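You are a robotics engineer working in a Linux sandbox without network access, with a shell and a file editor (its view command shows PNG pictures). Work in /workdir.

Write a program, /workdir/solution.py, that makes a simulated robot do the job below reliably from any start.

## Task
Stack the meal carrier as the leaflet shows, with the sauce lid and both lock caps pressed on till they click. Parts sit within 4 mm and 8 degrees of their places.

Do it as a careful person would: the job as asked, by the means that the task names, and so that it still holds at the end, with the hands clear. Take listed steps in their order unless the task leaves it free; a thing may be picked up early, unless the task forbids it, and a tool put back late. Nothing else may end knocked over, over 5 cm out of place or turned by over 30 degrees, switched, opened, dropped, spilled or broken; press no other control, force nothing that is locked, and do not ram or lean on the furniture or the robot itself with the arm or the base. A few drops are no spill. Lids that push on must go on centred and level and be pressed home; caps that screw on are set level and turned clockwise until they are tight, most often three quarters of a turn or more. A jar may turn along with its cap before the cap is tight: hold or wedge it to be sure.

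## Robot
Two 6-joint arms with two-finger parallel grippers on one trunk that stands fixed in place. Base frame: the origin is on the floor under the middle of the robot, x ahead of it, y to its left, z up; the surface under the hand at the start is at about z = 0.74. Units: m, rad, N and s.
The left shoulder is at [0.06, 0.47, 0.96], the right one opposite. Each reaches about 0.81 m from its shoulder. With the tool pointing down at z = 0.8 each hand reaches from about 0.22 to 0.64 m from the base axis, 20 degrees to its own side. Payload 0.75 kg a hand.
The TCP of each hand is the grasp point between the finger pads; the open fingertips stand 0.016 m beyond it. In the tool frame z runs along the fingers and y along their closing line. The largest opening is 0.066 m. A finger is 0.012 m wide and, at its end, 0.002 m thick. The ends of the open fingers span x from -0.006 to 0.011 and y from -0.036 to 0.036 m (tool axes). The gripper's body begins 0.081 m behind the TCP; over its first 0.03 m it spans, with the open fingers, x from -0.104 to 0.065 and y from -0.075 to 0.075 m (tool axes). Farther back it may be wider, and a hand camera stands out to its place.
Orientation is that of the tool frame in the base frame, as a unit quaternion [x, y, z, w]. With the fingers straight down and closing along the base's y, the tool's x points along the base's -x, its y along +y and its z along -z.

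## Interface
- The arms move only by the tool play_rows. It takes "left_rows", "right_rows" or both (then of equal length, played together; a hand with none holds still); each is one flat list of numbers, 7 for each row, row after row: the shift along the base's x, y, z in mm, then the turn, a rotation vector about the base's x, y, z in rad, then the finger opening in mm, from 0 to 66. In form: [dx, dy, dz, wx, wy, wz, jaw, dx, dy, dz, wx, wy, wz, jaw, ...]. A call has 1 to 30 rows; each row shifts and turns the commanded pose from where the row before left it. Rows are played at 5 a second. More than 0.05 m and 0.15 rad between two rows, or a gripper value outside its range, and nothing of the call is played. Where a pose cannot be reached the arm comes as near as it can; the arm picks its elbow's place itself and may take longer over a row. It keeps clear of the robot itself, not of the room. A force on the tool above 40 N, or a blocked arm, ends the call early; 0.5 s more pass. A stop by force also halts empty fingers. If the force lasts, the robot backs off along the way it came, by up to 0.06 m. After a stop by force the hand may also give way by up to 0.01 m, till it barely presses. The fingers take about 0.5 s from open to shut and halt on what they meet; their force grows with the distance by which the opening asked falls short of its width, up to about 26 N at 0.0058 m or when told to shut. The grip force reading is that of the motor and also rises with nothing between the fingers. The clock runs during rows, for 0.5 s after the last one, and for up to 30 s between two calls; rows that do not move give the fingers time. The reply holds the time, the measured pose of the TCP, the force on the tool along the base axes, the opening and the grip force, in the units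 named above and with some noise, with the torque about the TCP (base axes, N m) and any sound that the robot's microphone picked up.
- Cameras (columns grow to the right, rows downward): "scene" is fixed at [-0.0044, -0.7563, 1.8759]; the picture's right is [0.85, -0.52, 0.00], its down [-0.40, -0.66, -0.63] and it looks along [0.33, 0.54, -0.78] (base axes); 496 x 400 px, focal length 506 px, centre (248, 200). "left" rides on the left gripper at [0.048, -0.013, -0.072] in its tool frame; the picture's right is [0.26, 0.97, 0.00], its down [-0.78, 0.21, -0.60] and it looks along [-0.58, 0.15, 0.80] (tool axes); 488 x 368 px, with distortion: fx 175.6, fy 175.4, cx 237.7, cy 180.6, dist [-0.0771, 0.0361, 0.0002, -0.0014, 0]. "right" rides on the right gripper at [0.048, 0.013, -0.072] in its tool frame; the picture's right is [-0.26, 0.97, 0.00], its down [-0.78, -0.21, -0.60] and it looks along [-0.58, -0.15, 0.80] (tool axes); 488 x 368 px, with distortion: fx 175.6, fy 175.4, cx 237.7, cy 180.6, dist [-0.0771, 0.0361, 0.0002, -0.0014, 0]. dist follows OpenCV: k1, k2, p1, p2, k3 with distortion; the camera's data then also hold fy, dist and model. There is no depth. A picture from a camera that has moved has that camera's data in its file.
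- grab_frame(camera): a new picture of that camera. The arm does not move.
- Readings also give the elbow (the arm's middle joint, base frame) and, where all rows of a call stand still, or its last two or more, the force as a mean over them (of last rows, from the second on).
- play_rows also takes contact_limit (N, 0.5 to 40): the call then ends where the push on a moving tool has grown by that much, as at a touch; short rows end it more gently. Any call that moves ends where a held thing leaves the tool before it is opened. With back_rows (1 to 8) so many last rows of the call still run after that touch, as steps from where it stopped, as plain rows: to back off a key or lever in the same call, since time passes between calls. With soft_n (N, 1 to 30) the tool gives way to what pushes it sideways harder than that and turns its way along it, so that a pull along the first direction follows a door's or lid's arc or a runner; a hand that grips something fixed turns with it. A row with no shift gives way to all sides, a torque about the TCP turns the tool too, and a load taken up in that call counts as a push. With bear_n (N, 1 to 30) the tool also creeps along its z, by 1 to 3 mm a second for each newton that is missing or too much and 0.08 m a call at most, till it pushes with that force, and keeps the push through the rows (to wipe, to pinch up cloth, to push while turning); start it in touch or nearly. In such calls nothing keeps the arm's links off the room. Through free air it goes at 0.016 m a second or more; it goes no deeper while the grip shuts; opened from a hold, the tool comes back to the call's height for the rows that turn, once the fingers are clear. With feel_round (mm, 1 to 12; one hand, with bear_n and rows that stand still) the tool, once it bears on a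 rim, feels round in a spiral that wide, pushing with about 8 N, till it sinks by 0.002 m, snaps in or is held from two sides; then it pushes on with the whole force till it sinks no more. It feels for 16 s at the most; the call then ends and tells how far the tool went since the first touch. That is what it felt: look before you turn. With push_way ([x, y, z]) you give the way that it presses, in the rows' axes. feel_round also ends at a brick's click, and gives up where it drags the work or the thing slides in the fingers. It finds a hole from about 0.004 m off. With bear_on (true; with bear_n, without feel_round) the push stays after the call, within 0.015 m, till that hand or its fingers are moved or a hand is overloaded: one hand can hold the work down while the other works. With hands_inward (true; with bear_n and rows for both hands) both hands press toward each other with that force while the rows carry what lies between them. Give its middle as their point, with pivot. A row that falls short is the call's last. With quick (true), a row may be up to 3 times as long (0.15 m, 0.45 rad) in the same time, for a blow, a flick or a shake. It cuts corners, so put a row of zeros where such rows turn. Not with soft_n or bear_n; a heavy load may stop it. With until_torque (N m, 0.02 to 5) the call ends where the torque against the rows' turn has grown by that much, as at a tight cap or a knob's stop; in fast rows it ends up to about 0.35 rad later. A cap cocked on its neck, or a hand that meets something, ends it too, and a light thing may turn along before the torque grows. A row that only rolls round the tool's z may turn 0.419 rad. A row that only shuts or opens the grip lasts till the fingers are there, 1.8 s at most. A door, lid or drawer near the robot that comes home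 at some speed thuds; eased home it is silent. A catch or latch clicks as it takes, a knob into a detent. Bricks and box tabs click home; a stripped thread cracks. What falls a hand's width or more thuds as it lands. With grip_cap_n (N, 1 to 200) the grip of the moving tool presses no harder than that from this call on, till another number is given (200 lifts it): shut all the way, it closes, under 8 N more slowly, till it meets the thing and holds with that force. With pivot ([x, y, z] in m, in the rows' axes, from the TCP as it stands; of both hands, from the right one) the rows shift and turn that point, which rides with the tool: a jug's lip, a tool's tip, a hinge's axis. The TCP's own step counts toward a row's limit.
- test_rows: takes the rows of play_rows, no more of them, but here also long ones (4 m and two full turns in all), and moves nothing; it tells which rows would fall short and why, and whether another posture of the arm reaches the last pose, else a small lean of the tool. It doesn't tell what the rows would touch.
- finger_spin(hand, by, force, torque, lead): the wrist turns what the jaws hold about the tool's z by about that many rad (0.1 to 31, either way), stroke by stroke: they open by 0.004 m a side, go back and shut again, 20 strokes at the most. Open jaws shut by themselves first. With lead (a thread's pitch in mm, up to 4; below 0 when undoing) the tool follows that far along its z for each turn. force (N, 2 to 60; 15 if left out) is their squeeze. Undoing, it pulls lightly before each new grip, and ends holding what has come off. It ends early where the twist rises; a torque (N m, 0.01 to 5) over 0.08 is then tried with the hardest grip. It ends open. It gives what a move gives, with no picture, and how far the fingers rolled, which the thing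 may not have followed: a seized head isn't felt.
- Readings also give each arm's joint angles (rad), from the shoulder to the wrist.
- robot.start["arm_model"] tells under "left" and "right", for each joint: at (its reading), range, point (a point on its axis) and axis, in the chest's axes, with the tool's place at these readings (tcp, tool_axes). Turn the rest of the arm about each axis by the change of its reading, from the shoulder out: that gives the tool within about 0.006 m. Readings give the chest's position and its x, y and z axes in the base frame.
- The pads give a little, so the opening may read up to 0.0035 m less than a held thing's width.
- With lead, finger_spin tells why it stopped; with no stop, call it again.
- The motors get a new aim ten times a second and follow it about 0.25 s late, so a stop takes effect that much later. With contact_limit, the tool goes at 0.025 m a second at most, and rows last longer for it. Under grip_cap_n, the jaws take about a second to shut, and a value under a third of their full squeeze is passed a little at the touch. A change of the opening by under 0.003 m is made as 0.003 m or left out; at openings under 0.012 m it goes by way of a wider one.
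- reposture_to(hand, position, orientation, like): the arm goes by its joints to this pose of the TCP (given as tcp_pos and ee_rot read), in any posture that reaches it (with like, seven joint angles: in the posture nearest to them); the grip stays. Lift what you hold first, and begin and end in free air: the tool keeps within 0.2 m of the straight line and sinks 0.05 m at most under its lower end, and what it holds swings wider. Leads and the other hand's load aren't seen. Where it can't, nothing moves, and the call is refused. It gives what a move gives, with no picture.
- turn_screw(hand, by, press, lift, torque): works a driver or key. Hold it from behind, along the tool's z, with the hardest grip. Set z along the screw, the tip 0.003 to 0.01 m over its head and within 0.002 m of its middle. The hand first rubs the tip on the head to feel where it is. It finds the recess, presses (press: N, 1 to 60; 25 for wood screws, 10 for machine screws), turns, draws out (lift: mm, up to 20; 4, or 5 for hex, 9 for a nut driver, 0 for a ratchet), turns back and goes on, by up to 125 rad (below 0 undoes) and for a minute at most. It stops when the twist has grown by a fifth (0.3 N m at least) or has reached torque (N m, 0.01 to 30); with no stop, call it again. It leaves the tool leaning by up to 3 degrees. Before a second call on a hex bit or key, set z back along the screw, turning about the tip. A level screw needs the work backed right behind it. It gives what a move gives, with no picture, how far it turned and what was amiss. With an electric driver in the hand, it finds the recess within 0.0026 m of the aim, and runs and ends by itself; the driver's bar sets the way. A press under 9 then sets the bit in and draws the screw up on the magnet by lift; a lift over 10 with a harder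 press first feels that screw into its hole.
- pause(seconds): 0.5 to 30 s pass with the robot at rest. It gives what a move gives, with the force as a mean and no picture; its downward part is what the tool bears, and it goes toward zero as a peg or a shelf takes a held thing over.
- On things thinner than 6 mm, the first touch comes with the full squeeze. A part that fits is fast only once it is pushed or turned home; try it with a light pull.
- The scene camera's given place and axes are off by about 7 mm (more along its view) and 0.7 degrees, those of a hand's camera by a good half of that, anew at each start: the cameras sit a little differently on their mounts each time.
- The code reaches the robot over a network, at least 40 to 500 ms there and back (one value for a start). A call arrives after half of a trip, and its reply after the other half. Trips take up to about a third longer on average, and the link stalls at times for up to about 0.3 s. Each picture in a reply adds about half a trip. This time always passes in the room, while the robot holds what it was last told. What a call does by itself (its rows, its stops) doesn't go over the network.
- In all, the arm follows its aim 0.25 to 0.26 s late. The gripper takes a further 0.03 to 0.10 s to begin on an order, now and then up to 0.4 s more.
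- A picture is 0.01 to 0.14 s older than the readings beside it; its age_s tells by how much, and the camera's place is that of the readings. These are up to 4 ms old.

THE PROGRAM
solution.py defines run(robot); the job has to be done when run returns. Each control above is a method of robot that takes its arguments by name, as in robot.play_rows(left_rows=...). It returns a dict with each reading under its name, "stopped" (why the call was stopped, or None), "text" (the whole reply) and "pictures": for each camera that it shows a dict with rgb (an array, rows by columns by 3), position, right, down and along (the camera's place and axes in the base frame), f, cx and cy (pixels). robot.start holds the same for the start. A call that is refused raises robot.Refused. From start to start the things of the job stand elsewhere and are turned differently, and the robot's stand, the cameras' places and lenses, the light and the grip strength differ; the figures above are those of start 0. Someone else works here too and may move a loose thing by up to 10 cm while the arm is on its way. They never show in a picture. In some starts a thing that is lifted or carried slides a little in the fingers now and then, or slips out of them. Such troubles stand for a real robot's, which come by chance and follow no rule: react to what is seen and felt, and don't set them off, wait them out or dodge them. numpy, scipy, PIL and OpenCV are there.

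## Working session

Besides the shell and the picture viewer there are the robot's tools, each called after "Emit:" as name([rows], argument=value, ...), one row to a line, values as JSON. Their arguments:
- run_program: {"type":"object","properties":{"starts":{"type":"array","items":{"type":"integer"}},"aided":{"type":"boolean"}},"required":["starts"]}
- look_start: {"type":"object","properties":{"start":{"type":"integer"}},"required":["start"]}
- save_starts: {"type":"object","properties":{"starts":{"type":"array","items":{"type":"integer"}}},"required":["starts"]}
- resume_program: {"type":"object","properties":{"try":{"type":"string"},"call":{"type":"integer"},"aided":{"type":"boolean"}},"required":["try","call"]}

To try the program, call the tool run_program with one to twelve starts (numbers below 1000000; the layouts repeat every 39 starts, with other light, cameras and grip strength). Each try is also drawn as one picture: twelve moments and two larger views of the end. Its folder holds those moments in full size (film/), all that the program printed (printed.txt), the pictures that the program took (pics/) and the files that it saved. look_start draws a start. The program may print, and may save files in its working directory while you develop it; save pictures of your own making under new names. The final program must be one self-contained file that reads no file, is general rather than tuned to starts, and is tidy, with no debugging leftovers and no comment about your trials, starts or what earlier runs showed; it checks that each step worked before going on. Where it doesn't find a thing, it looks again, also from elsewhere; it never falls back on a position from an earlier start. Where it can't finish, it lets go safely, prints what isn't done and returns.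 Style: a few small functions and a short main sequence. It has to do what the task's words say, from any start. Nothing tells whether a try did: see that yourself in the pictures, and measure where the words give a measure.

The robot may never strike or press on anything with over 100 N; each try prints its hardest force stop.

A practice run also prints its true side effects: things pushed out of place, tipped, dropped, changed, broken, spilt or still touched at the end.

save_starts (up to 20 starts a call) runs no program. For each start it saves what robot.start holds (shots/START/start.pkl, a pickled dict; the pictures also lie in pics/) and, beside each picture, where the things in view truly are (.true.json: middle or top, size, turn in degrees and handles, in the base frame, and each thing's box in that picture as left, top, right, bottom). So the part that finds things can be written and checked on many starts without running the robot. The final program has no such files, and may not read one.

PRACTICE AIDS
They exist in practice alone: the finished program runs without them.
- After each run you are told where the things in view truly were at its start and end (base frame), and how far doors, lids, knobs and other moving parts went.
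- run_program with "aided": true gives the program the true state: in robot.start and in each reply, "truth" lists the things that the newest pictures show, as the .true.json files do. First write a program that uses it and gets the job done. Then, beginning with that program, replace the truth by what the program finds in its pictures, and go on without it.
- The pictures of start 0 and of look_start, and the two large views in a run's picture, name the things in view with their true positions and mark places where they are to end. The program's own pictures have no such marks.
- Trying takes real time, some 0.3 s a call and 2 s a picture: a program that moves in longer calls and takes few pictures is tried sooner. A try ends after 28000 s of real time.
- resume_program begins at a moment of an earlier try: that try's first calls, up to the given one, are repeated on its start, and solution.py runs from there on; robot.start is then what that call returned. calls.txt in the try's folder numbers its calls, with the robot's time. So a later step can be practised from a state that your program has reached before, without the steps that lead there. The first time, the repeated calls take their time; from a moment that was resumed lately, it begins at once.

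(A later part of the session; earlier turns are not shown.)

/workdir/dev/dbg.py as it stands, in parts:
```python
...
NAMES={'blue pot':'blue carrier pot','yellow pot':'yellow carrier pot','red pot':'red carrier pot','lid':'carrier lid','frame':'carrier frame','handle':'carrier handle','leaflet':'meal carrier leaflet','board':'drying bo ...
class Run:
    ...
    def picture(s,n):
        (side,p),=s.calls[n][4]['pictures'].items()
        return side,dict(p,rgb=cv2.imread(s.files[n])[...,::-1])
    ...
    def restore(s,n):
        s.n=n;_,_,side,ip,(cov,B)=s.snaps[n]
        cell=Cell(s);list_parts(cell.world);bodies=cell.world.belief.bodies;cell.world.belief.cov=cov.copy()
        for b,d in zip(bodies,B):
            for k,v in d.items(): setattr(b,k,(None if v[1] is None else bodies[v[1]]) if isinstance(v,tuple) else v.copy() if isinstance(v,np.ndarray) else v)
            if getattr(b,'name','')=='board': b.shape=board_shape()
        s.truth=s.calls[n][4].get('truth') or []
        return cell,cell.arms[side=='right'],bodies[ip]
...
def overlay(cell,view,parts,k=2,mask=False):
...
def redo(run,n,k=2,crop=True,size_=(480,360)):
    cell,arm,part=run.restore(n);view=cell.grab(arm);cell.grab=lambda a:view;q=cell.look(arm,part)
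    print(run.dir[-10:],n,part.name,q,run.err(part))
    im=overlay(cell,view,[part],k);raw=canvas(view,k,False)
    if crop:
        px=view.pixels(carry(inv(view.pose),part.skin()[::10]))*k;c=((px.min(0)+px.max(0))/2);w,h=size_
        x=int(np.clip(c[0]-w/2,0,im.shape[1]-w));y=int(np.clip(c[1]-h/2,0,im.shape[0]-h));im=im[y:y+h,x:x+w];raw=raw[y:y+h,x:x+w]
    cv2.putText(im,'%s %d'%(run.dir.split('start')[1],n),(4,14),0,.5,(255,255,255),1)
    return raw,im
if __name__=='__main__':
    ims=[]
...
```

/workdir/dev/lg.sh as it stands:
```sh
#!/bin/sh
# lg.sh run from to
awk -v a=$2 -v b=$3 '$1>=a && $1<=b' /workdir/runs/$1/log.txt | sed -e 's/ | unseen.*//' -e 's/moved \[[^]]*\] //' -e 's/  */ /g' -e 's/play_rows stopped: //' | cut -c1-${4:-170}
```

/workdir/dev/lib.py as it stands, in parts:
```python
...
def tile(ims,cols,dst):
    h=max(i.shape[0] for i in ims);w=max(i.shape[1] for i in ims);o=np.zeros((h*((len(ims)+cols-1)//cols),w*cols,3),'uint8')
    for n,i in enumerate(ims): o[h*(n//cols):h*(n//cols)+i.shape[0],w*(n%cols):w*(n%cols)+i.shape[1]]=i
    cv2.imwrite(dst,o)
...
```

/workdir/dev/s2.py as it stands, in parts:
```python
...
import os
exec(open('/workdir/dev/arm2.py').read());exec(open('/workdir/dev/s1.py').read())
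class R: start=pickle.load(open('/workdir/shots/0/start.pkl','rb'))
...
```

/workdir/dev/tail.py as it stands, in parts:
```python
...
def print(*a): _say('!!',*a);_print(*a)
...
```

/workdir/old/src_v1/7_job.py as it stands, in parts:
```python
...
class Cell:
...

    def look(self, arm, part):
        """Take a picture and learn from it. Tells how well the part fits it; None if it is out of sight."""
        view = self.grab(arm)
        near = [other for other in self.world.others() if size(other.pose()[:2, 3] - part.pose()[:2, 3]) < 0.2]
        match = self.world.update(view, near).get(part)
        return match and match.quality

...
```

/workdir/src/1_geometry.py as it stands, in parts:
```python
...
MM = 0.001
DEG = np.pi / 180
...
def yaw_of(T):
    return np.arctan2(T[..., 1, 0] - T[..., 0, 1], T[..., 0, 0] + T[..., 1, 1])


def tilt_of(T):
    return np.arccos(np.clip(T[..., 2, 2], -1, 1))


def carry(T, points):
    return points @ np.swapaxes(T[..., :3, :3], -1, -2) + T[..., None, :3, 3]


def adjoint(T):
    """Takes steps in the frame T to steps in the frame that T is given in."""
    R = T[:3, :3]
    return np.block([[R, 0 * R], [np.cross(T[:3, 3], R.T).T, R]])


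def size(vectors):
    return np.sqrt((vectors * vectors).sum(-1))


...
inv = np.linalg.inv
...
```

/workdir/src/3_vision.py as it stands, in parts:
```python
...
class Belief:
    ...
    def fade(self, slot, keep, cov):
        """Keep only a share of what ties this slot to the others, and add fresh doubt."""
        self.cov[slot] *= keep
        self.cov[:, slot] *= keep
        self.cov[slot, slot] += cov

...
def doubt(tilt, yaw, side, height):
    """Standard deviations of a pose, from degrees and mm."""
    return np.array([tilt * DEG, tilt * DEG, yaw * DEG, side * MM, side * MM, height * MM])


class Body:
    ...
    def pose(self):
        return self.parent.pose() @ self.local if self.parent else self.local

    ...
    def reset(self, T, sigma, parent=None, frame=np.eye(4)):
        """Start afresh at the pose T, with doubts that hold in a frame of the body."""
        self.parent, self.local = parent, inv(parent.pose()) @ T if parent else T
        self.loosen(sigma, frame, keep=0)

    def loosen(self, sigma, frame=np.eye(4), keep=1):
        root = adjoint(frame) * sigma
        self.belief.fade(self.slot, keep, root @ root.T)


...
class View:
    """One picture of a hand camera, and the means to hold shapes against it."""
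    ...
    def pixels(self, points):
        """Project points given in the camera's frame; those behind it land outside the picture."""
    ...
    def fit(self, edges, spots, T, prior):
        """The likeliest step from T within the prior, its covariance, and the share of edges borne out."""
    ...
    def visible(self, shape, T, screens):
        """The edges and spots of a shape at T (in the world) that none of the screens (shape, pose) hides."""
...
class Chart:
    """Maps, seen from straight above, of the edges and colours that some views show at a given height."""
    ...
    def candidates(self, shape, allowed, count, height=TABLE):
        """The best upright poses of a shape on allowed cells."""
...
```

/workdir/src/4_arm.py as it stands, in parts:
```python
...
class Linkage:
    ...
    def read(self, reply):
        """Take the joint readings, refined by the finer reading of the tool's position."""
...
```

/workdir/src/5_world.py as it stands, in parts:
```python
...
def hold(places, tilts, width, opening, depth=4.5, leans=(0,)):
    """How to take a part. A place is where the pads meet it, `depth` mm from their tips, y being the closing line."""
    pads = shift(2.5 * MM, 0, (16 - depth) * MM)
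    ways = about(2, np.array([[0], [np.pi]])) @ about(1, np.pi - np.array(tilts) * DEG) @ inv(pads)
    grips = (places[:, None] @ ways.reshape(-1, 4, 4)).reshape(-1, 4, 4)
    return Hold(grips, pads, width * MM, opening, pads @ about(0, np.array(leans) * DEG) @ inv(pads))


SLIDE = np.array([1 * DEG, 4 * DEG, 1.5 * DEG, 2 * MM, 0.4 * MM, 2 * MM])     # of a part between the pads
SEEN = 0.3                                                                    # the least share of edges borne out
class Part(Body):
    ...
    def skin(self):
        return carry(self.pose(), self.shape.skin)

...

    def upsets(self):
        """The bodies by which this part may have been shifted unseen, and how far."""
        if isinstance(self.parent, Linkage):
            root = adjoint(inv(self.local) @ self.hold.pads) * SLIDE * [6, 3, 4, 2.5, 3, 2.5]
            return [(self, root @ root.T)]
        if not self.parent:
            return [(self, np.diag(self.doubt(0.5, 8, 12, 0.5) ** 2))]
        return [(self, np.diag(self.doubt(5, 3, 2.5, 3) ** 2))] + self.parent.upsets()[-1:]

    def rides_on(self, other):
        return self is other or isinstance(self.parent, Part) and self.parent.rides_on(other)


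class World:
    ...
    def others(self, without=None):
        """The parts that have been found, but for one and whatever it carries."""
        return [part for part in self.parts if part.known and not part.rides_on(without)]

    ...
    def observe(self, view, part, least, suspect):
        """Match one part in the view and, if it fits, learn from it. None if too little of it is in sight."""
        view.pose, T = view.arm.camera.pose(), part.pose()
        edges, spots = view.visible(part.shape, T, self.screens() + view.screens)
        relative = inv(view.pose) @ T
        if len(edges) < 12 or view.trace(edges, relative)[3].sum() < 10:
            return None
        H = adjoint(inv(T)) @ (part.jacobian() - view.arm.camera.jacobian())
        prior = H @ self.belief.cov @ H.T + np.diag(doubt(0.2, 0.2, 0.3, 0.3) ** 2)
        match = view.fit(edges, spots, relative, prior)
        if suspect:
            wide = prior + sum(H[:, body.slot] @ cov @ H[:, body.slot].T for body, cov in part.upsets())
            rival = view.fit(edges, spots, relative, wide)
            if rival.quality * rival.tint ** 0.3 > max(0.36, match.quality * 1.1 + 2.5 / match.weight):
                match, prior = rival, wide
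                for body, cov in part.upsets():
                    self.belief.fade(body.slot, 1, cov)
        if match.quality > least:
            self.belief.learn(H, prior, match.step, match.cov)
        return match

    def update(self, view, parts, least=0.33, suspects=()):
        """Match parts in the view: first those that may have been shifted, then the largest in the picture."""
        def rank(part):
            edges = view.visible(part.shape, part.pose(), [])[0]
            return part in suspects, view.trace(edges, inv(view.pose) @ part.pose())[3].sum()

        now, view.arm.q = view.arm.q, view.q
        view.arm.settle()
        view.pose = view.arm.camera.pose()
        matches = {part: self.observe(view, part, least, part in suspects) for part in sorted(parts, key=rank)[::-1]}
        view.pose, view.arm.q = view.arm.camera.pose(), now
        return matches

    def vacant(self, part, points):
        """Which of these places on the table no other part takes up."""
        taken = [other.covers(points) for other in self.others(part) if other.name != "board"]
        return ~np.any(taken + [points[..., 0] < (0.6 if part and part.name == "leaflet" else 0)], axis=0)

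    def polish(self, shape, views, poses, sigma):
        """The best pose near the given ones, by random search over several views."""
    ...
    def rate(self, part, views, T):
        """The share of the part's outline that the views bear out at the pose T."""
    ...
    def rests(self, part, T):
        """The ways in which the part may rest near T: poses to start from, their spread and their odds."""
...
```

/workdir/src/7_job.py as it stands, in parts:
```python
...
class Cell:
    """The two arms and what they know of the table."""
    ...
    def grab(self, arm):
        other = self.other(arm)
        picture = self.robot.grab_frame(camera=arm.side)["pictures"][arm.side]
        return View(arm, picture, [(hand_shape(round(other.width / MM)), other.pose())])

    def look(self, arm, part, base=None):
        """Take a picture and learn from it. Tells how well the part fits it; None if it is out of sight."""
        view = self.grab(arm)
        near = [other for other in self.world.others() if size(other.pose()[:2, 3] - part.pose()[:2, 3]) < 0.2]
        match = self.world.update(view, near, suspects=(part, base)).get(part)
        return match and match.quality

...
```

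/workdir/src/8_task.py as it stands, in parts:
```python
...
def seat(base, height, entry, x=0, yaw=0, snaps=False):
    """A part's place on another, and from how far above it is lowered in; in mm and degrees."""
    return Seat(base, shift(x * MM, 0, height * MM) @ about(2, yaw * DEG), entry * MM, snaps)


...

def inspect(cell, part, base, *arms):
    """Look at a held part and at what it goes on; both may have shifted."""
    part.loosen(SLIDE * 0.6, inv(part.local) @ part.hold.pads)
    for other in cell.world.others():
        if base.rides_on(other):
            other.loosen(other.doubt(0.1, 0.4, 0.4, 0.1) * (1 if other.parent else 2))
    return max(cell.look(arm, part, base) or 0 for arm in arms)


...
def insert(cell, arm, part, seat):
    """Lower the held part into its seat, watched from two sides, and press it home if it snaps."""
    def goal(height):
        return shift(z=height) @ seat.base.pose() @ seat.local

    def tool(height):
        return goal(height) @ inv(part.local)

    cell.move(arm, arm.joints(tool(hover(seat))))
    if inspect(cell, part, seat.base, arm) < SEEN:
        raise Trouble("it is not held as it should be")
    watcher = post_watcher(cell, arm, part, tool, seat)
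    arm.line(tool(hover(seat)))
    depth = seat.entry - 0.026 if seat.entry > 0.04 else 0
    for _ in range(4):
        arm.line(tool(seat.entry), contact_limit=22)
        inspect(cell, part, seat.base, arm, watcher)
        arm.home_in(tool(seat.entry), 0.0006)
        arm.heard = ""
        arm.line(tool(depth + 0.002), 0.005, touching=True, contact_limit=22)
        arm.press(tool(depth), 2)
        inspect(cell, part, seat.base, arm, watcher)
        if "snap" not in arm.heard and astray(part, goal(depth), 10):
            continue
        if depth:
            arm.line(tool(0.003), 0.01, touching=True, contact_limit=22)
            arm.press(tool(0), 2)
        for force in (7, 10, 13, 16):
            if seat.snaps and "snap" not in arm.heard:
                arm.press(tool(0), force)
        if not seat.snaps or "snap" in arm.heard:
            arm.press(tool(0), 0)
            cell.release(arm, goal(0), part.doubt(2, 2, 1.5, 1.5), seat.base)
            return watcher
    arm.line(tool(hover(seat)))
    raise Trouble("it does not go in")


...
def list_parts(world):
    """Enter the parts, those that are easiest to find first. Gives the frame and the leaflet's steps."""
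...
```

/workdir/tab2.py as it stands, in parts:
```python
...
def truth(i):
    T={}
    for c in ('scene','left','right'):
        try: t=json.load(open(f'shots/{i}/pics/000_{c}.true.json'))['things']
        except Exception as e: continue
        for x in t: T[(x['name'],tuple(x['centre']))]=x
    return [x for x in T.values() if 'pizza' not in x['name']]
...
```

```bash
cd /workdir; cat > dev/rp.py <<'E'
"""open-loop replay of a run's looks with the present estimator"""
from dbg import *
import lib
def replay(name,verbose=0,stop=9999):
    R=Run(name);ns=sorted(n for n in R.snaps if n in R.files and n<=stop);cell,_,_=R.restore(ns[0]);B=cell.world.belief.bodies
    _,_,steps=list_parts(World());idx={p.belief.bodies.index(p)+4:(s.base.belief.bodies.index(s.base)+4,s) for p,s in steps}
    P=lambda n,i:R.snaps[n][4][1][i]
    def spose(n,i):
        d=P(n,i);pa=d['parent'][1]
        if pa is None: return d['local']
        return (B[pa].pose() if pa in(0,2) else spose(n,pa))@d['local']
    last=None;truth={};out=[];lastpart=None
    for n in ns:
        R.n=n;_,_,side,ip,_=R.snaps[n];arm=cell.arms[side=='right'];part=B[ip];R.truth=R.calls[n][4].get('truth') or []
        for a in cell.arms:
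            d=P(n,B.index(a));a.q,a.width=d['q'],d['width']
        found=last and any(last<k<n for k in R.files)
        for i,b in enumerate(B):
            if not isinstance(b,Part) or not last: continue
            pa=P(n,i)['parent'][1];now=B[pa] if pa is not None else None;loc=P(n,i)['local']
            if isinstance(now,Arm) and b.parent is not now:
                b.reset(now.pose()@loc,SLIDE*[1.5,.5,3 if b.shape.turns else 1,.6,1,.6],now,inv(loc)@b.hold.pads);now.held=b
            elif isinstance(b.parent,Arm) and now is not b.parent:
                b.parent.held=None
                if now: b.reset(now.pose()@loc,b.doubt(*SEATED),now);b.seat=loc
                else: b.reset(loc,b.doubt(.1,4,4,.2))
            elif found and now is None and size((loc-b.pose())[:3,3])>.006 or found and now is None and b.parent: b.reset(loc,b.doubt(.1 if tilt_of(loc)<.01 else 4,2,3,.3 if tilt_of(loc)<.01 else 3))
        base=B[idx[ip][0]] if ip in idx else None
        over=part.parent is not None and isinstance(part.parent,Arm) and base and size((part.pose()-base.pose())[:2,3])<.03
        pair=last==n-1
        if over and not pair:
            k=R.calls[n-1][3];touch=len(k.get(part.parent.side+'_rows',[]))==49
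            lib.inspect_loosen(cell,part,base,touch)
        elif not part.parent and part is not lastpart: part.loosen(part.doubt(.3,2,3,.3))
        q=cell.look(arm,part)
        if pair and isinstance(part.parent,Part) and hasattr(part,'pin'):
            out.append(('seat',n,part.name,size((inv(base.pose()@part.seat)@part.pose())[:3,3])/MM,tilt_of(inv(base.pose())@part.pose())/DEG))
            part.pin(part.seat)
        for p in cell.world.others():
            c=[t for t in R.truth if t['name']==NAMES.get(p.name,p.name)]
            m=carry(p.pose(),(p.shape.skin.min(0)+p.shape.skin.max(0))[None]/2)[0]
            c=[t for t in c if size(m-t['centre'])<.025]
            if c: truth[p]=min(c,key=lambda t:size(m-t['centre']))
        def E(p):
            t=truth[p];m=carry(p.pose(),(p.shape.skin.min(0)+p.shape.skin.max(0))[None]/2)[0]
            return np.r_[(m-t['centre'])/MM,(yaw_of(p.pose())/DEG-t['yaw']+90)%180-90 if p.shape.turns else 0,tilt_of(p.pose())/DEG-t['tilt']]
        if over and part in truth and base in truth:
            e,f=E(part),E(base);r=e-f*[1,1,1,bool(part.shape.turns),0]
            if 'cap' in part.name:
                v=(part.pose()-base.pose())[:2,3];r[:2]-=f[3]*DEG*np.array([-v[1],v[0]])/MM
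            if pair: out.append(('rel',n,part.name,r))
            if verbose or pair: print(name[4:],n,side[0],part.name,'q%.2f'%(q or 0),r.round(1),'!!!' if size(r[:2])+abs(r[3])*1.2>2 else '',flush=True) if verbose else 0
        elif verbose>1 and part in truth: print(n,side[0],part.name,'q%.2f'%(q or 0),E(part).round(1))
        last,lastpart=n,part
    return out
if __name__=='__main__':
    for a in sys.argv[2:]:
        o=replay(a,int(sys.argv[1]));r=np.array([x[3] for x in o if x[0]=='rel'])
        print(a,'n',len(r),'rms',np.sqrt((r**2).mean(0)).round(2),'bad',[(x[1],x[2],x[3].round(1).tolist()) for x in o if x[0]=='rel' and size(x[3][:2])+abs(x[3][3])*1.2>2.2],'seat',[(x[1],x[2],round(x[3],1),round(x[4],1)) for x in o if x[0]=='seat' and (x[3]>2.5 or x[4]>2.5)],flush=True)
E
cat >> dev/lib.py <<'E'
SEATED=(2,2,1.5,1.5)
def inspect_loosen(cell,part,base,touch):
    class C: world=cell.world;look=lambda *a:0
    inspect(C(),part,base,0)
E
sed -i 's/q=cell.look(arm,part)$/q=cell.look(arm,part,base if over else None)/' dev/rp.py
time (python dev/rp.py 0 024_start31 020_start0 > v/a.txt 2>&1 & python dev/rp.py 0 024_start11 020_start23 > v/b.txt 2>&1; wait); cat v/a.txt v/b.txt
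```

```text
024_start31 n 26 rms [0.42 1.   1.02 1.35 0.67] bad [(219, 'yellow pot', [-0.3, -1.0, 1.1, 1.7, -0.3]), (242, 'yellow pot', [-0.1, -0.1, 0.6, 3.6, 0.3]), (245, 'yellow pot', [-0.7, -1.6, 1.8, 3.8, 0.2]), (252, 'yellow pot', [0.1, -0.6, 0.6, 2.1, 0.2]), (395, 'red pot', [-0.5, 2.3, 0.1, -2.0, -0.3]), (407, 'red pot', [0.1, 2.8, -0.3, -0.4, 0.9]), (415, 'red pot', [0.5, 2.2, -0.2, 1.0, 1.4]), (484, 'handle', [-1.1, -0.2, 0.7, -1.5, 0.5])] seat []
020_start0 n 14 rms [0.53 0.52 1.35 0.62 0.65] bad [(98, 'blue pot', [1.0, 0.6, 2.1, -1.1, 0.5]), (190, 'yellow pot', [0.0, 0.3, 2.4, -1.6, 0.4]), (196, 'yellow pot', [-0.6, 0.7, 1.3, -1.1, 0.4])] seat []
024_start11 n 18 rms [1.83 6.02 3.63 0.4  0.76] bad [(213, 'yellow pot', [0.0, 1.2, 1.7, 1.4, 0.6]), (302, 'sauce lid', [0.3, -4.3, 2.6, 0.0, 0.1]), (313, 'sauce lid', [-1.1, -4.2, 2.1, 0.0, -1.5]), (316, 'sauce lid', [-1.6, -2.7, 2.7, 0.0, 0.5]), (327, 'sauce lid', [-0.7, -2.8, 2.3, 0.0, -0.2]), (330, 'sauce lid', [5.6, 11.1, 6.6, 0.0, -0.7]), (341, 'sauce lid', [-2.3, 12.3, 7.6, 0.0, -1.1]), (344, 'sauce lid', [-2.7, 12.6, 7.1, 0.0, 0.4]), (355, 'sauce lid', [-3.3, 12.8, 6.2, 0.0, 0.2])] seat []
020_start23 n 20 rms [1.1  1.19 1.15 0.81 0.72] bad [(217, 'yellow pot', [0.1, -0.0, 2.1, -2.2, 0.3]), (228, 'yellow pot', [-0.0, -0.2, 0.9, -2.0, -0.2]), (294, 'sauce lid', [-2.5, 3.0, 2.3, 0.0, 1.5]), (305, 'sauce lid', [-3.1, 2.7, 1.2, 0.0, -0.2]), (337, 'lid', [2.1, 1.3, -0.5, 0.0, 0.8]), (356, 'red pot', [-0.3, 2.0, -2.4, -1.5, 0.5])] seat []
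real	1m29.552s
user	2m33.297s
sys	0m9.902s
```

```bash
cd /workdir; python - <<'E'
import sys; sys.path.insert(0,'/workdir/dev'); from ed import sub
sub(5,'''    def upsets(self):
        """The bodies by which this part may have been shifted unseen, and how far."""
        if isinstance(self.parent, Linkage):
            root = adjoint(inv(self.local) @ self.hold.pads) * SLIDE * [6, 3, 4, 2.5, 3, 2.5]
            return [(self, root @ root.T)]
        if not self.parent:
            return [(self, np.diag(self.doubt(0.5, 8, 12, 0.5) ** 2))]
        return [(self, np.diag(self.doubt(5, 3, 2.5, 3) ** 2))] + self.parent.upsets()[-1:]
''','''    def upset(self):
        """The covariance of a mishap that may have shifted the part unseen."""
        if isinstance(self.parent, Linkage):
            root = adjoint(inv(self.local) @ self.hold.pads) * SLIDE * [6, 3, 4, 2.5, 3, 2.5]
            return root @ root.T
        return np.diag(self.doubt(*(5, 3, 2.5, 3) if self.parent else (0.2, 8, 12, 0.2)) ** 2)
''')
sub(5,'''            wide = prior + sum(H[:, body.slot] @ cov @ H[:, body.slot].T for body, cov in part.upsets())
            rival = view.fit(edges, spots, relative, wide)
            if rival.quality * rival.tint ** 0.3 > max(0.36, match.quality * 1.1 + 2.5 / match.weight):
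                match, prior = rival, wide
                for body, cov in part.upsets():
                    self.belief.fade(body.slot, 1, cov)
''','''            rival = view.fit(edges, spots, relative, prior + part.upset())
            HOOK(part, view, match, rival)
            if rival.quality * rival.tint ** 0.3 > max(0.36, match.quality * 1.3 + 2.5 / match.weight):
                match, prior = rival, prior + part.upset()
                self.belief.fade(part.slot, 1, part.upset())
''')
sub(5,'''    def update(self, view, parts, least=0.33, suspects=()):
        """Match parts in the view: first those that may have been shifted, then the largest in the picture."""
        def rank(part):
            edges = view.visible(part.shape, part.pose(), [])[0]
            return part in suspects, view.trace''','''    def update(self, view, parts, least=0.33, suspect=None):
        """Match parts in the view: first the one that may have been shifted, then the largest in the picture."""
        def rank(part):
            edges = view.visible(part.shape, part.pose(), [])[0]
            return part is suspect, view.trace''')
sub(5,'least, part in suspects)','least, part is suspect)')
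sub(7,'''    def look(self, arm, part, base=None):''','''    def look(self, arm, part):''')
sub(7,'''        match = self.world.update(view, near, suspects=(part, base)).get(part)''','''        match = self.world.update(view, near, suspect=None if part is self.other(arm).held else part).get(part)''')
sub(8,'''def inspect(cell, part, base, *arms):
    """Look at a held part and at what it goes on; both may have shifted."""
    part.loosen(SLIDE * 0.6, inv(part.local) @ part.hold.pads)
    for other in cell.world.others():
        if base.rides_on(other):
            other.loosen(other.doubt(0.1, 0.4, 0.4, 0.1) * (1 if other.parent else 2))
    return max(cell.look(arm, part, base) or 0 for arm in arms)
''','''def inspect(cell, part, base, arms, touched=False):
    """Look at a held part and at what it goes on; both may have shifted, the more so if they have touched."""
    part.loosen(SLIDE * (1.2 if touched else 0.5), inv(part.local) @ part.hold.pads)
    for other in cell.world.others():
        if base.rides_on(other):
            other.loosen(other.doubt(0, 0.3, 0.3, 0) * (2 if touched else 1) * (0.5 if other.parent else 1))
    return max(cell.look(arm, part) or 0 for arm in arms)
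''')
sub(8,'inspect(cell, part, seat.base, arm) < SEEN','inspect(cell, part, seat.base, [arm]) < SEEN')
sub(8,'''contact_limit=22)
        inspect(cell, part, seat.base, arm, watcher)''','''contact_limit=22)
        inspect(cell, part, seat.base, [arm, watcher])''')
sub(8,'''        inspect(cell, part, seat.base, arm, watcher)''','''        inspect(cell, part, seat.base, [arm, watcher], touched=True)''')
sub(8,'part.doubt(2, 2, 1.5, 1.5), seat.base','part.doubt(0.2, 0.6, 0.8, 0.3), seat.base')
sub('dev/lib.py','SEATED=(2,2,1.5,1.5)','SEATED=(.2,.6,.8,.3)\nRIV=[]\ndef HOOK(p,v,m,r): RIV.append((p.name,type(p.parent).__name__,m.quality,r.quality*r.tint**.3,m.weight,size(r.step[3:]-m.step[3:])/MM,size(r.step[:2]-m.step[:2])/DEG))')
sub('dev/lib.py','inspect(C(),part,base,0)','inspect(C(),part,base,[0],touch)')
sub('dev/rp.py','q=cell.look(arm,part,base if over else None)','k0=len(RIV);q=cell.look(arm,part)\n        out+=[("riv",n,*x) for x in RIV[k0:] if x[3]>max(.36,x[2]*1.1+2.5/x[4])]')
s=open('dev/rp.py').read()
s=s.replace("""'seat',[(x[1],x[2],round(x[3],1),round(x[4],1)) for x in o if x[0]=='seat' and (x[3]>2.5 or x[4]>2.5)],flush=True)""","""'\\n  rivals',['%d %s %s %.2f %.2f w%d %.1fmm %.0fd'%x[1:] for x in o if x[0]=='riv'],flush=True)""")
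open('dev/rp.py','w').write(s)
E
cat > dev/rp.sh <<'E'
python dev/rp.py 0 024_start31 020_start0 > v/a.txt 2>&1 & python dev/rp.py 0 024_start11 020_start23 > v/b.txt 2>&1; wait; cat v/a.txt v/b.txt
E
sh dev/rp.sh
```

```text
024_start31 n 26 rms [0.53 0.42 1.13 0.99 0.66] bad [(230, 'yellow pot', [-0.0, -0.4, 0.7, 1.6, -1.1]), (233, 'yellow pot', [0.1, -0.7, 0.8, 1.6, -0.2]), (242, 'yellow pot', [1.0, -0.5, 0.6, 1.0, -0.3]), (404, 'red pot', [0.7, -0.5, -0.1, 2.6, 0.1]), (407, 'red pot', [0.6, -0.2, 1.9, 2.4, 0.6]), (484, 'handle', [-1.7, 0.1, 1.2, -1.3, 0.7])] 
  rivals ['259 yellow pot Part 0.42 0.49 w206 0.5mm 1d', '292 sauce tub Part 0.45 0.54 w77 1.1mm 0d', '403 red pot Arm 0.38 0.63 w85 3.1mm 4d', '422 red pot Part 0.39 0.47 w265 2.7mm 1d']
020_start0 n 14 rms [0.51 0.51 1.37 0.46 0.66] bad [(98, 'blue pot', [1.0, 0.2, 2.4, -1.1, -0.2])] 
  rivals ['118 divider Part 0.50 0.61 w57 3.7mm 6d', '236 sauce tub Part 0.52 0.63 w75 1.4mm 1d']
024_start11 n 17 rms [6.22 1.61 2.48 0.41 3.09] bad [(330, 'sauce lid', [-14.7, 3.9, 3.6, 0.0, -0.6]), (341, 'sauce lid', [-14.5, 3.4, 3.9, 0.0, -1.0]), (344, 'sauce lid', [-15.0, 3.8, 3.4, 0.0, 0.3])] 
  rivals ['264 sauce tub Part 0.36 0.49 w77 2.1mm 1d', '315 sauce lid Arm 0.38 0.52 w50 1.6mm 10d', '329 sauce lid Arm 0.39 0.65 w38 3.6mm 13d']
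020_start23 n 20 rms [0.66 0.63 1.79 0.53 1.63] bad [(370, 'red pot', [-1.4, -0.8, 2.3, -0.7, -3.5])] 
  rivals ['168 divider Part 0.40 0.55 w37 0.7mm 2d', '265 sauce tub Part 0.51 0.83 w76 1.3mm 1d', '311 sauce lid Part 0.43 0.60 w62 3.3mm 3d', '388 red pot Part 0.41 0.46 w269 2.4mm 1d']
```

```bash
cd /workdir; python - <<'E'
s=open('dev/rp.py').read()
s=s.replace("k0=len(RIV);q=cell.look(arm,part)","k0=len(RIV);view=Cell.grab(cell,arm);cell.grab=lambda a:view;q=cell.look(arm,part)\n        if n in SHOW: IMS.append(crop(view,part,overlay(cell,view,[part]+([base] if over else []),3),n))")
s=s.replace("def replay(","""SHOW=eval(os.environ.get('SHOW','[]'));IMS=[]
def crop(view,part,im,n,k=3,w=760,h=520):
    px=view.pixels(carry(inv(view.pose),part.skin()[::10]))*k;c=(px.min(0)+px.max(0))/2
    x=int(np.clip(c[0]-w/2,0,im.shape[1]-w));y=int(np.clip(c[1]-h/2,0,im.shape[0]-h));im=im[y:y+h,x:x+w].copy();cv2.putText(im,str(n),(4,14),0,.5,(255,255,255),1);return im
def replay(""")
s=s.replace("replay(a,int(sys.argv[1]))","replay(a,int(sys.argv[1]),max(SHOW+[0]) or 9999)")
s+="    if IMS: tile(IMS,2,'/workdir/v/dbg.png')\n"
open('dev/rp.py','w').write(s)
E
SHOW="[218,219,232,233]" python dev/rp.py 1 024_start31 | tail -12
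```

```text
start31 186 l lid q0.58 [-0.5 -0.4 -0.8  0.   0.1] 
start31 196 r lid q0.57 [-1.3 -0.6 -0.4  0.  -0. ] 
start31 197 l lid q0.54 [-0.4  0.1 -0.4  0.   0.1] 
start31 214 l yellow pot q0.75 [ 0.4 -0.9  1.2 -0.4  0.1] 
start31 218 l yellow pot q0.76 [ 0.  -0.6  0.9 -0.  -0.3] 
start31 219 r yellow pot q0.44 [ 0.1 -0.7  1.4  1.2 -0.3] !!!
start31 229 l yellow pot q0.57 [ 0.7 -0.9  1.1 -0.2 -2.2] 
start31 230 r yellow pot q0.38 [-0.  -0.4  0.7  1.6 -1.1] !!!
start31 232 l yellow pot q0.66 [ 0.4 -0.7  1.6  2.2 -0.1] !!!
start31 233 r yellow pot q0.44 [ 0.1 -0.7  0.8  1.6 -0.2] !!!
024_start31 n 9 rms [0.34 0.48 1.22 0.93 0.56] bad [(230, 'yellow pot', [-0.0, -0.4, 0.7, 1.6, -1.1]), (233, 'yellow pot', [0.1, -0.7, 0.8, 1.6, -0.2])] 
  rivals []
```

View /workdir/v/dbg.png

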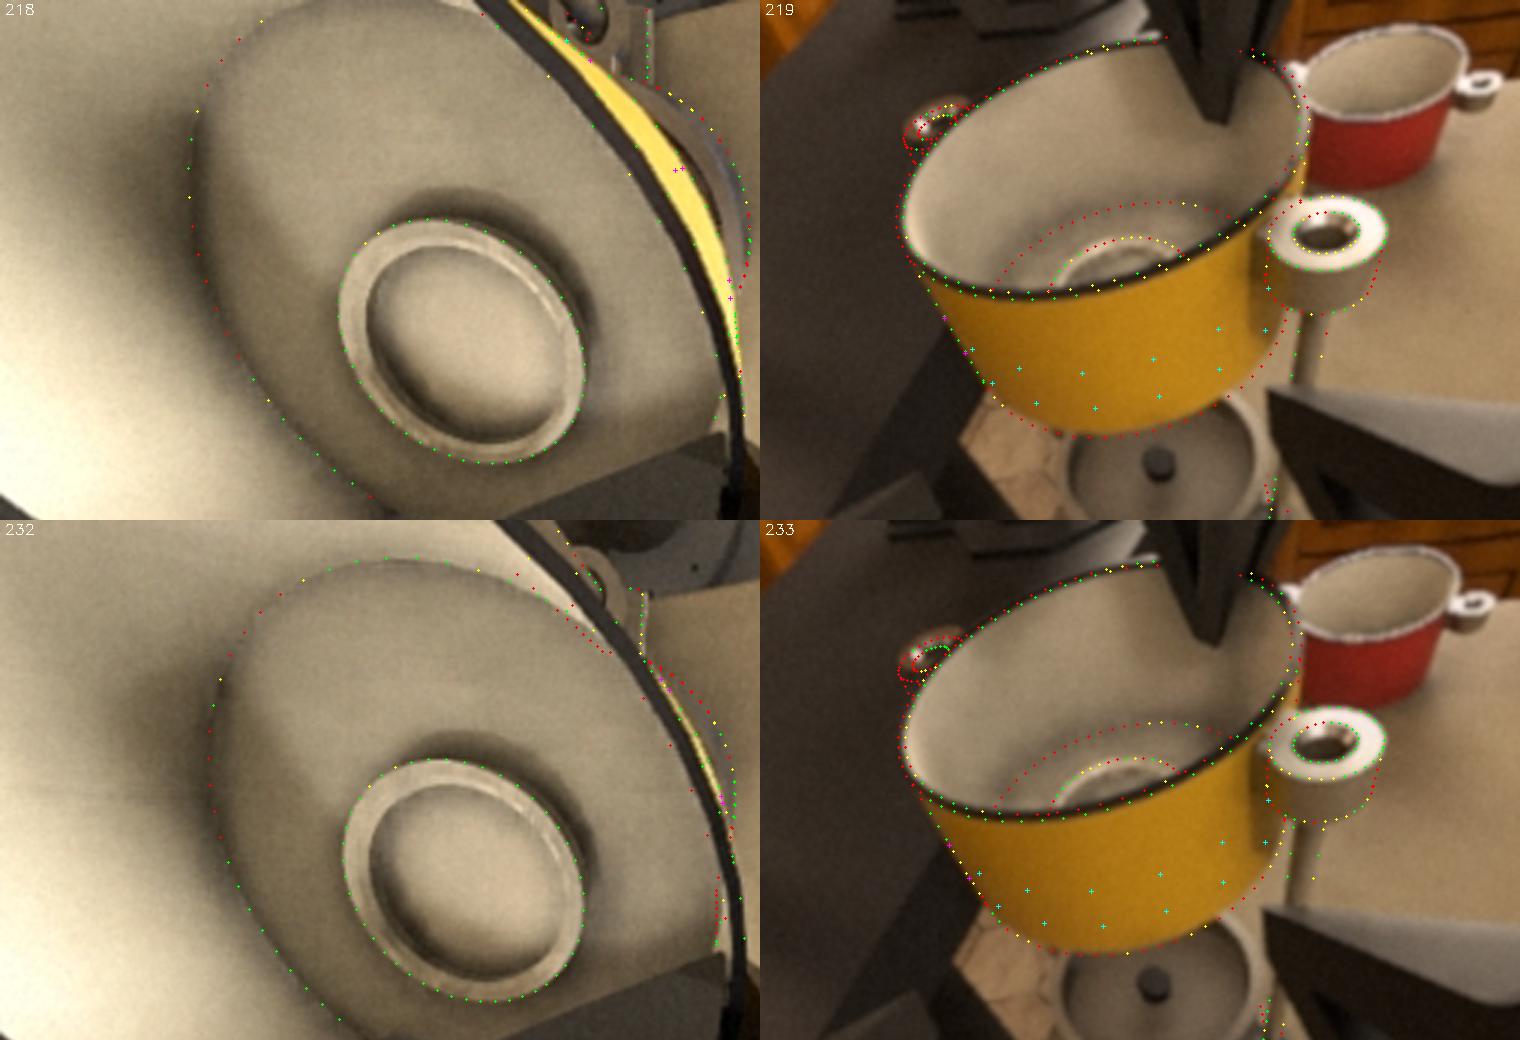

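```bash
cd /workdir; dev/lg.sh 024_start17 38 60 | tail -12; python - <<'E'
import sys;sys.path.insert(0,'dev')
from dbg import *
R=Run('024_start17');ns=[n for n in R.files if n>38];print(ns)
cell,arm,part=R.restore(min(R.snaps));ims=[]
for n in ns:
    side,p=R.picture(n);arm.read(R.calls[n][4] if 'right_tcp_pos' in R.calls[n][4] else R.calls[n-1][4]);v=View(arm,p)
    c=v.pixels(carry(inv(v.pose),carry(part.pose(),np.array([[0,0,.01]]))))[0].astype(int)
    im=np.ascontiguousarray(p['rgb'][max(c[1]-35,0):c[1]+35,max(c[0]-35,0):c[0]+35,::-1]);im=(255*(im/255.)**.6).astype('uint8')
    ims.append(cv2.resize(im,None,fx=6,fy=6,interpolation=cv2.INTER_CUBIC))
tile(ims,3,'v/a.png')
E
```

```text
 38 55.0 search sauce lid 0.65 [708 -369 740]
 38 55.0 search lock cap 0.31 [586 -502 740]
 38 55.0 search lock cap 0.28 [488 -454 750]
 38 55.0 survey leaflet [824 24 740] | blue pot [350 204 740] | yellow pot [604 210 740] | red pot [503 411 740] | lid [360 -434 740] | lid [526 -199 740] | lid [366 -230
 38 55.0 find lock cap
 42 66.2 search lock cap 0.37 [482 -452 740]
 42 66.2 sight (0, 40, 0.12)
 45 77.3 sight (0, 30, 0.12)
 48 88.0 pick lock cap right tilt 14
 50 95.2 look r q0.29 w41 lock cap err[2.2 2.5 -0.1] y0.0 t14/89 true[478 -455] foot736
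 51 97.6 !! File "solution.py", line 1638, in run
 51 97.6 end cpu 146
[40, 42, 45, 48, 50]
```

View /workdir/v/a.png

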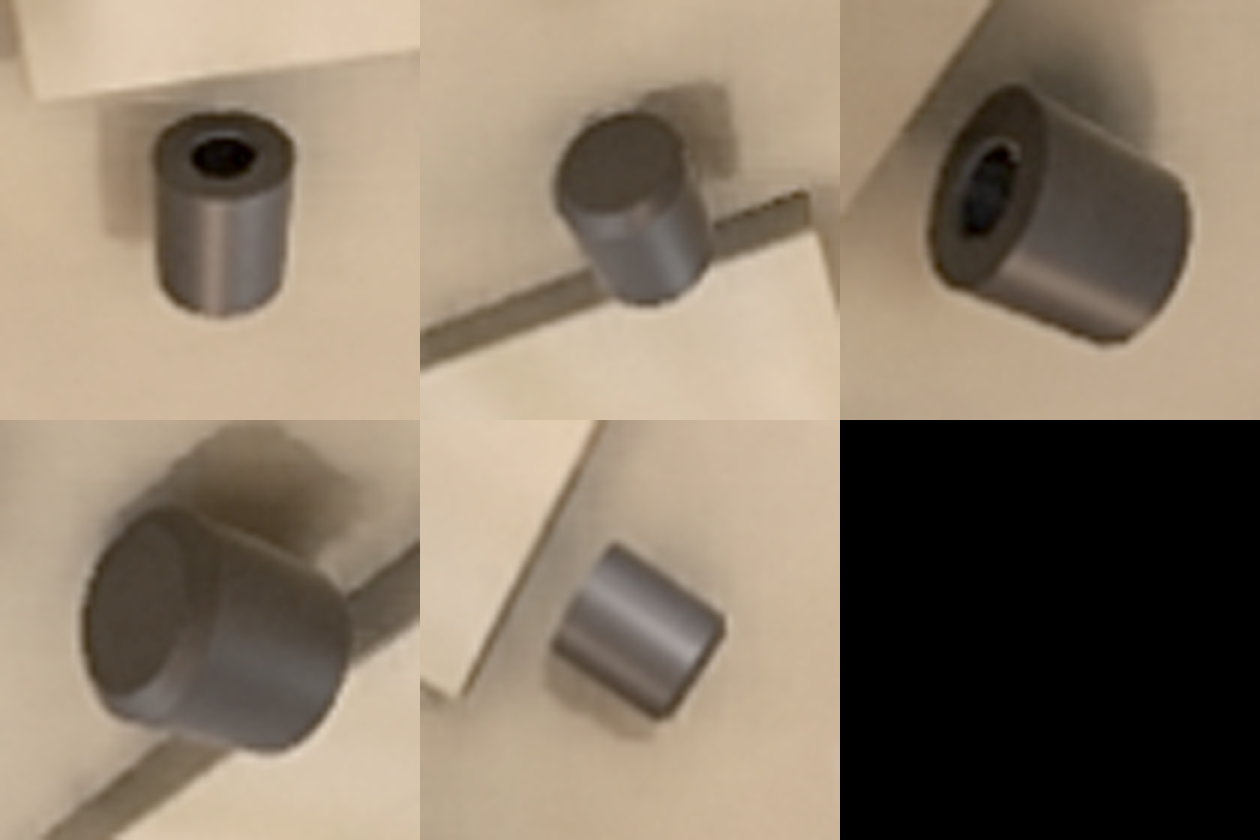

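```bash
cd /workdir; cat > dev/cap.py <<'E'
from dbg import *
R=Run('024_start17');ns=[n for n in R.files if n>38]
cell,arm,part=R.restore(min(R.snaps));V=[]
for n in ns:
    side,p=R.picture(n);arm.read(R.calls[n][4] if 'right_tcp_pos' in R.calls[n][4] else R.calls[n-1][4]);V.append(View(arm,p));cell.world.update(V[-1],cell.world.others(part))
W=cell.world;last=part.pose()[:2,3];ims=[]
def show(T):
    part.reset(T,np.zeros(6))
    for v in V:
        im=overlay(cell,v,[part],5);c=(v.pixels(carry(inv(v.pose),carry(T,np.array([[0,0,.01]]))))[0]*5).astype(int);ims.append(im[c[1]-140:c[1]+140,c[0]-140:c[0]+140])
if __name__=='__main__':
  for views in (V[:2],V[2:4]):
    chart=Chart(views,last-.1,last+.1)
    for T in chart.candidates(part.shape,lambda c:W.vacant(part,c),1):
        for poses,sigma,odds in W.rests(part,T):
            for k in range(2):
                best=W.polish(part.shape,views,poses,sigma);print(best[:3,3],best[:3,2].round(2),odds,round(W.rate(part,views,best),3))
            show(best)
  tile(ims,5,'v/a.png')
E
python dev/cap.py
```

```text
[ 0.4807 -0.4524  0.74  ] [0. 0. 1.] 1 0.351
[ 0.4807 -0.4524  0.74  ] [0. 0. 1.] 1 0.349
[ 0.4811 -0.4508  0.7402] [-0.07 -0.25  0.97] 0.9 0.397
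[ 0.4818 -0.4518  0.7401] [-0.16 -0.09  0.98] 0.9 0.395
[ 0.4805 -0.4427  0.7497] [-0.03 -1.    0.  ] 0.9 0.386
[ 0.4798 -0.4622  0.7497] [0.04 1.   0.  ] 0.9 0.371
[ 0.4849 -0.4518  0.74  ] [0. 0. 1.] 1 0.183
[ 0.485  -0.4518  0.74  ] [0. 0. 1.] 1 0.18
[ 0.4834 -0.4529  0.7412] [0.16 0.14 0.98] 0.9 0.177
[ 0.4825 -0.4526  0.7402] [0.16 0.06 0.98] 0.9 0.162
[ 0.4809 -0.443   0.7497] [-0.08 -1.    0.  ] 0.9 0.326
[ 0.4813 -0.4434  0.7497] [-0.09 -1.    0.  ] 0.9 0.326
```

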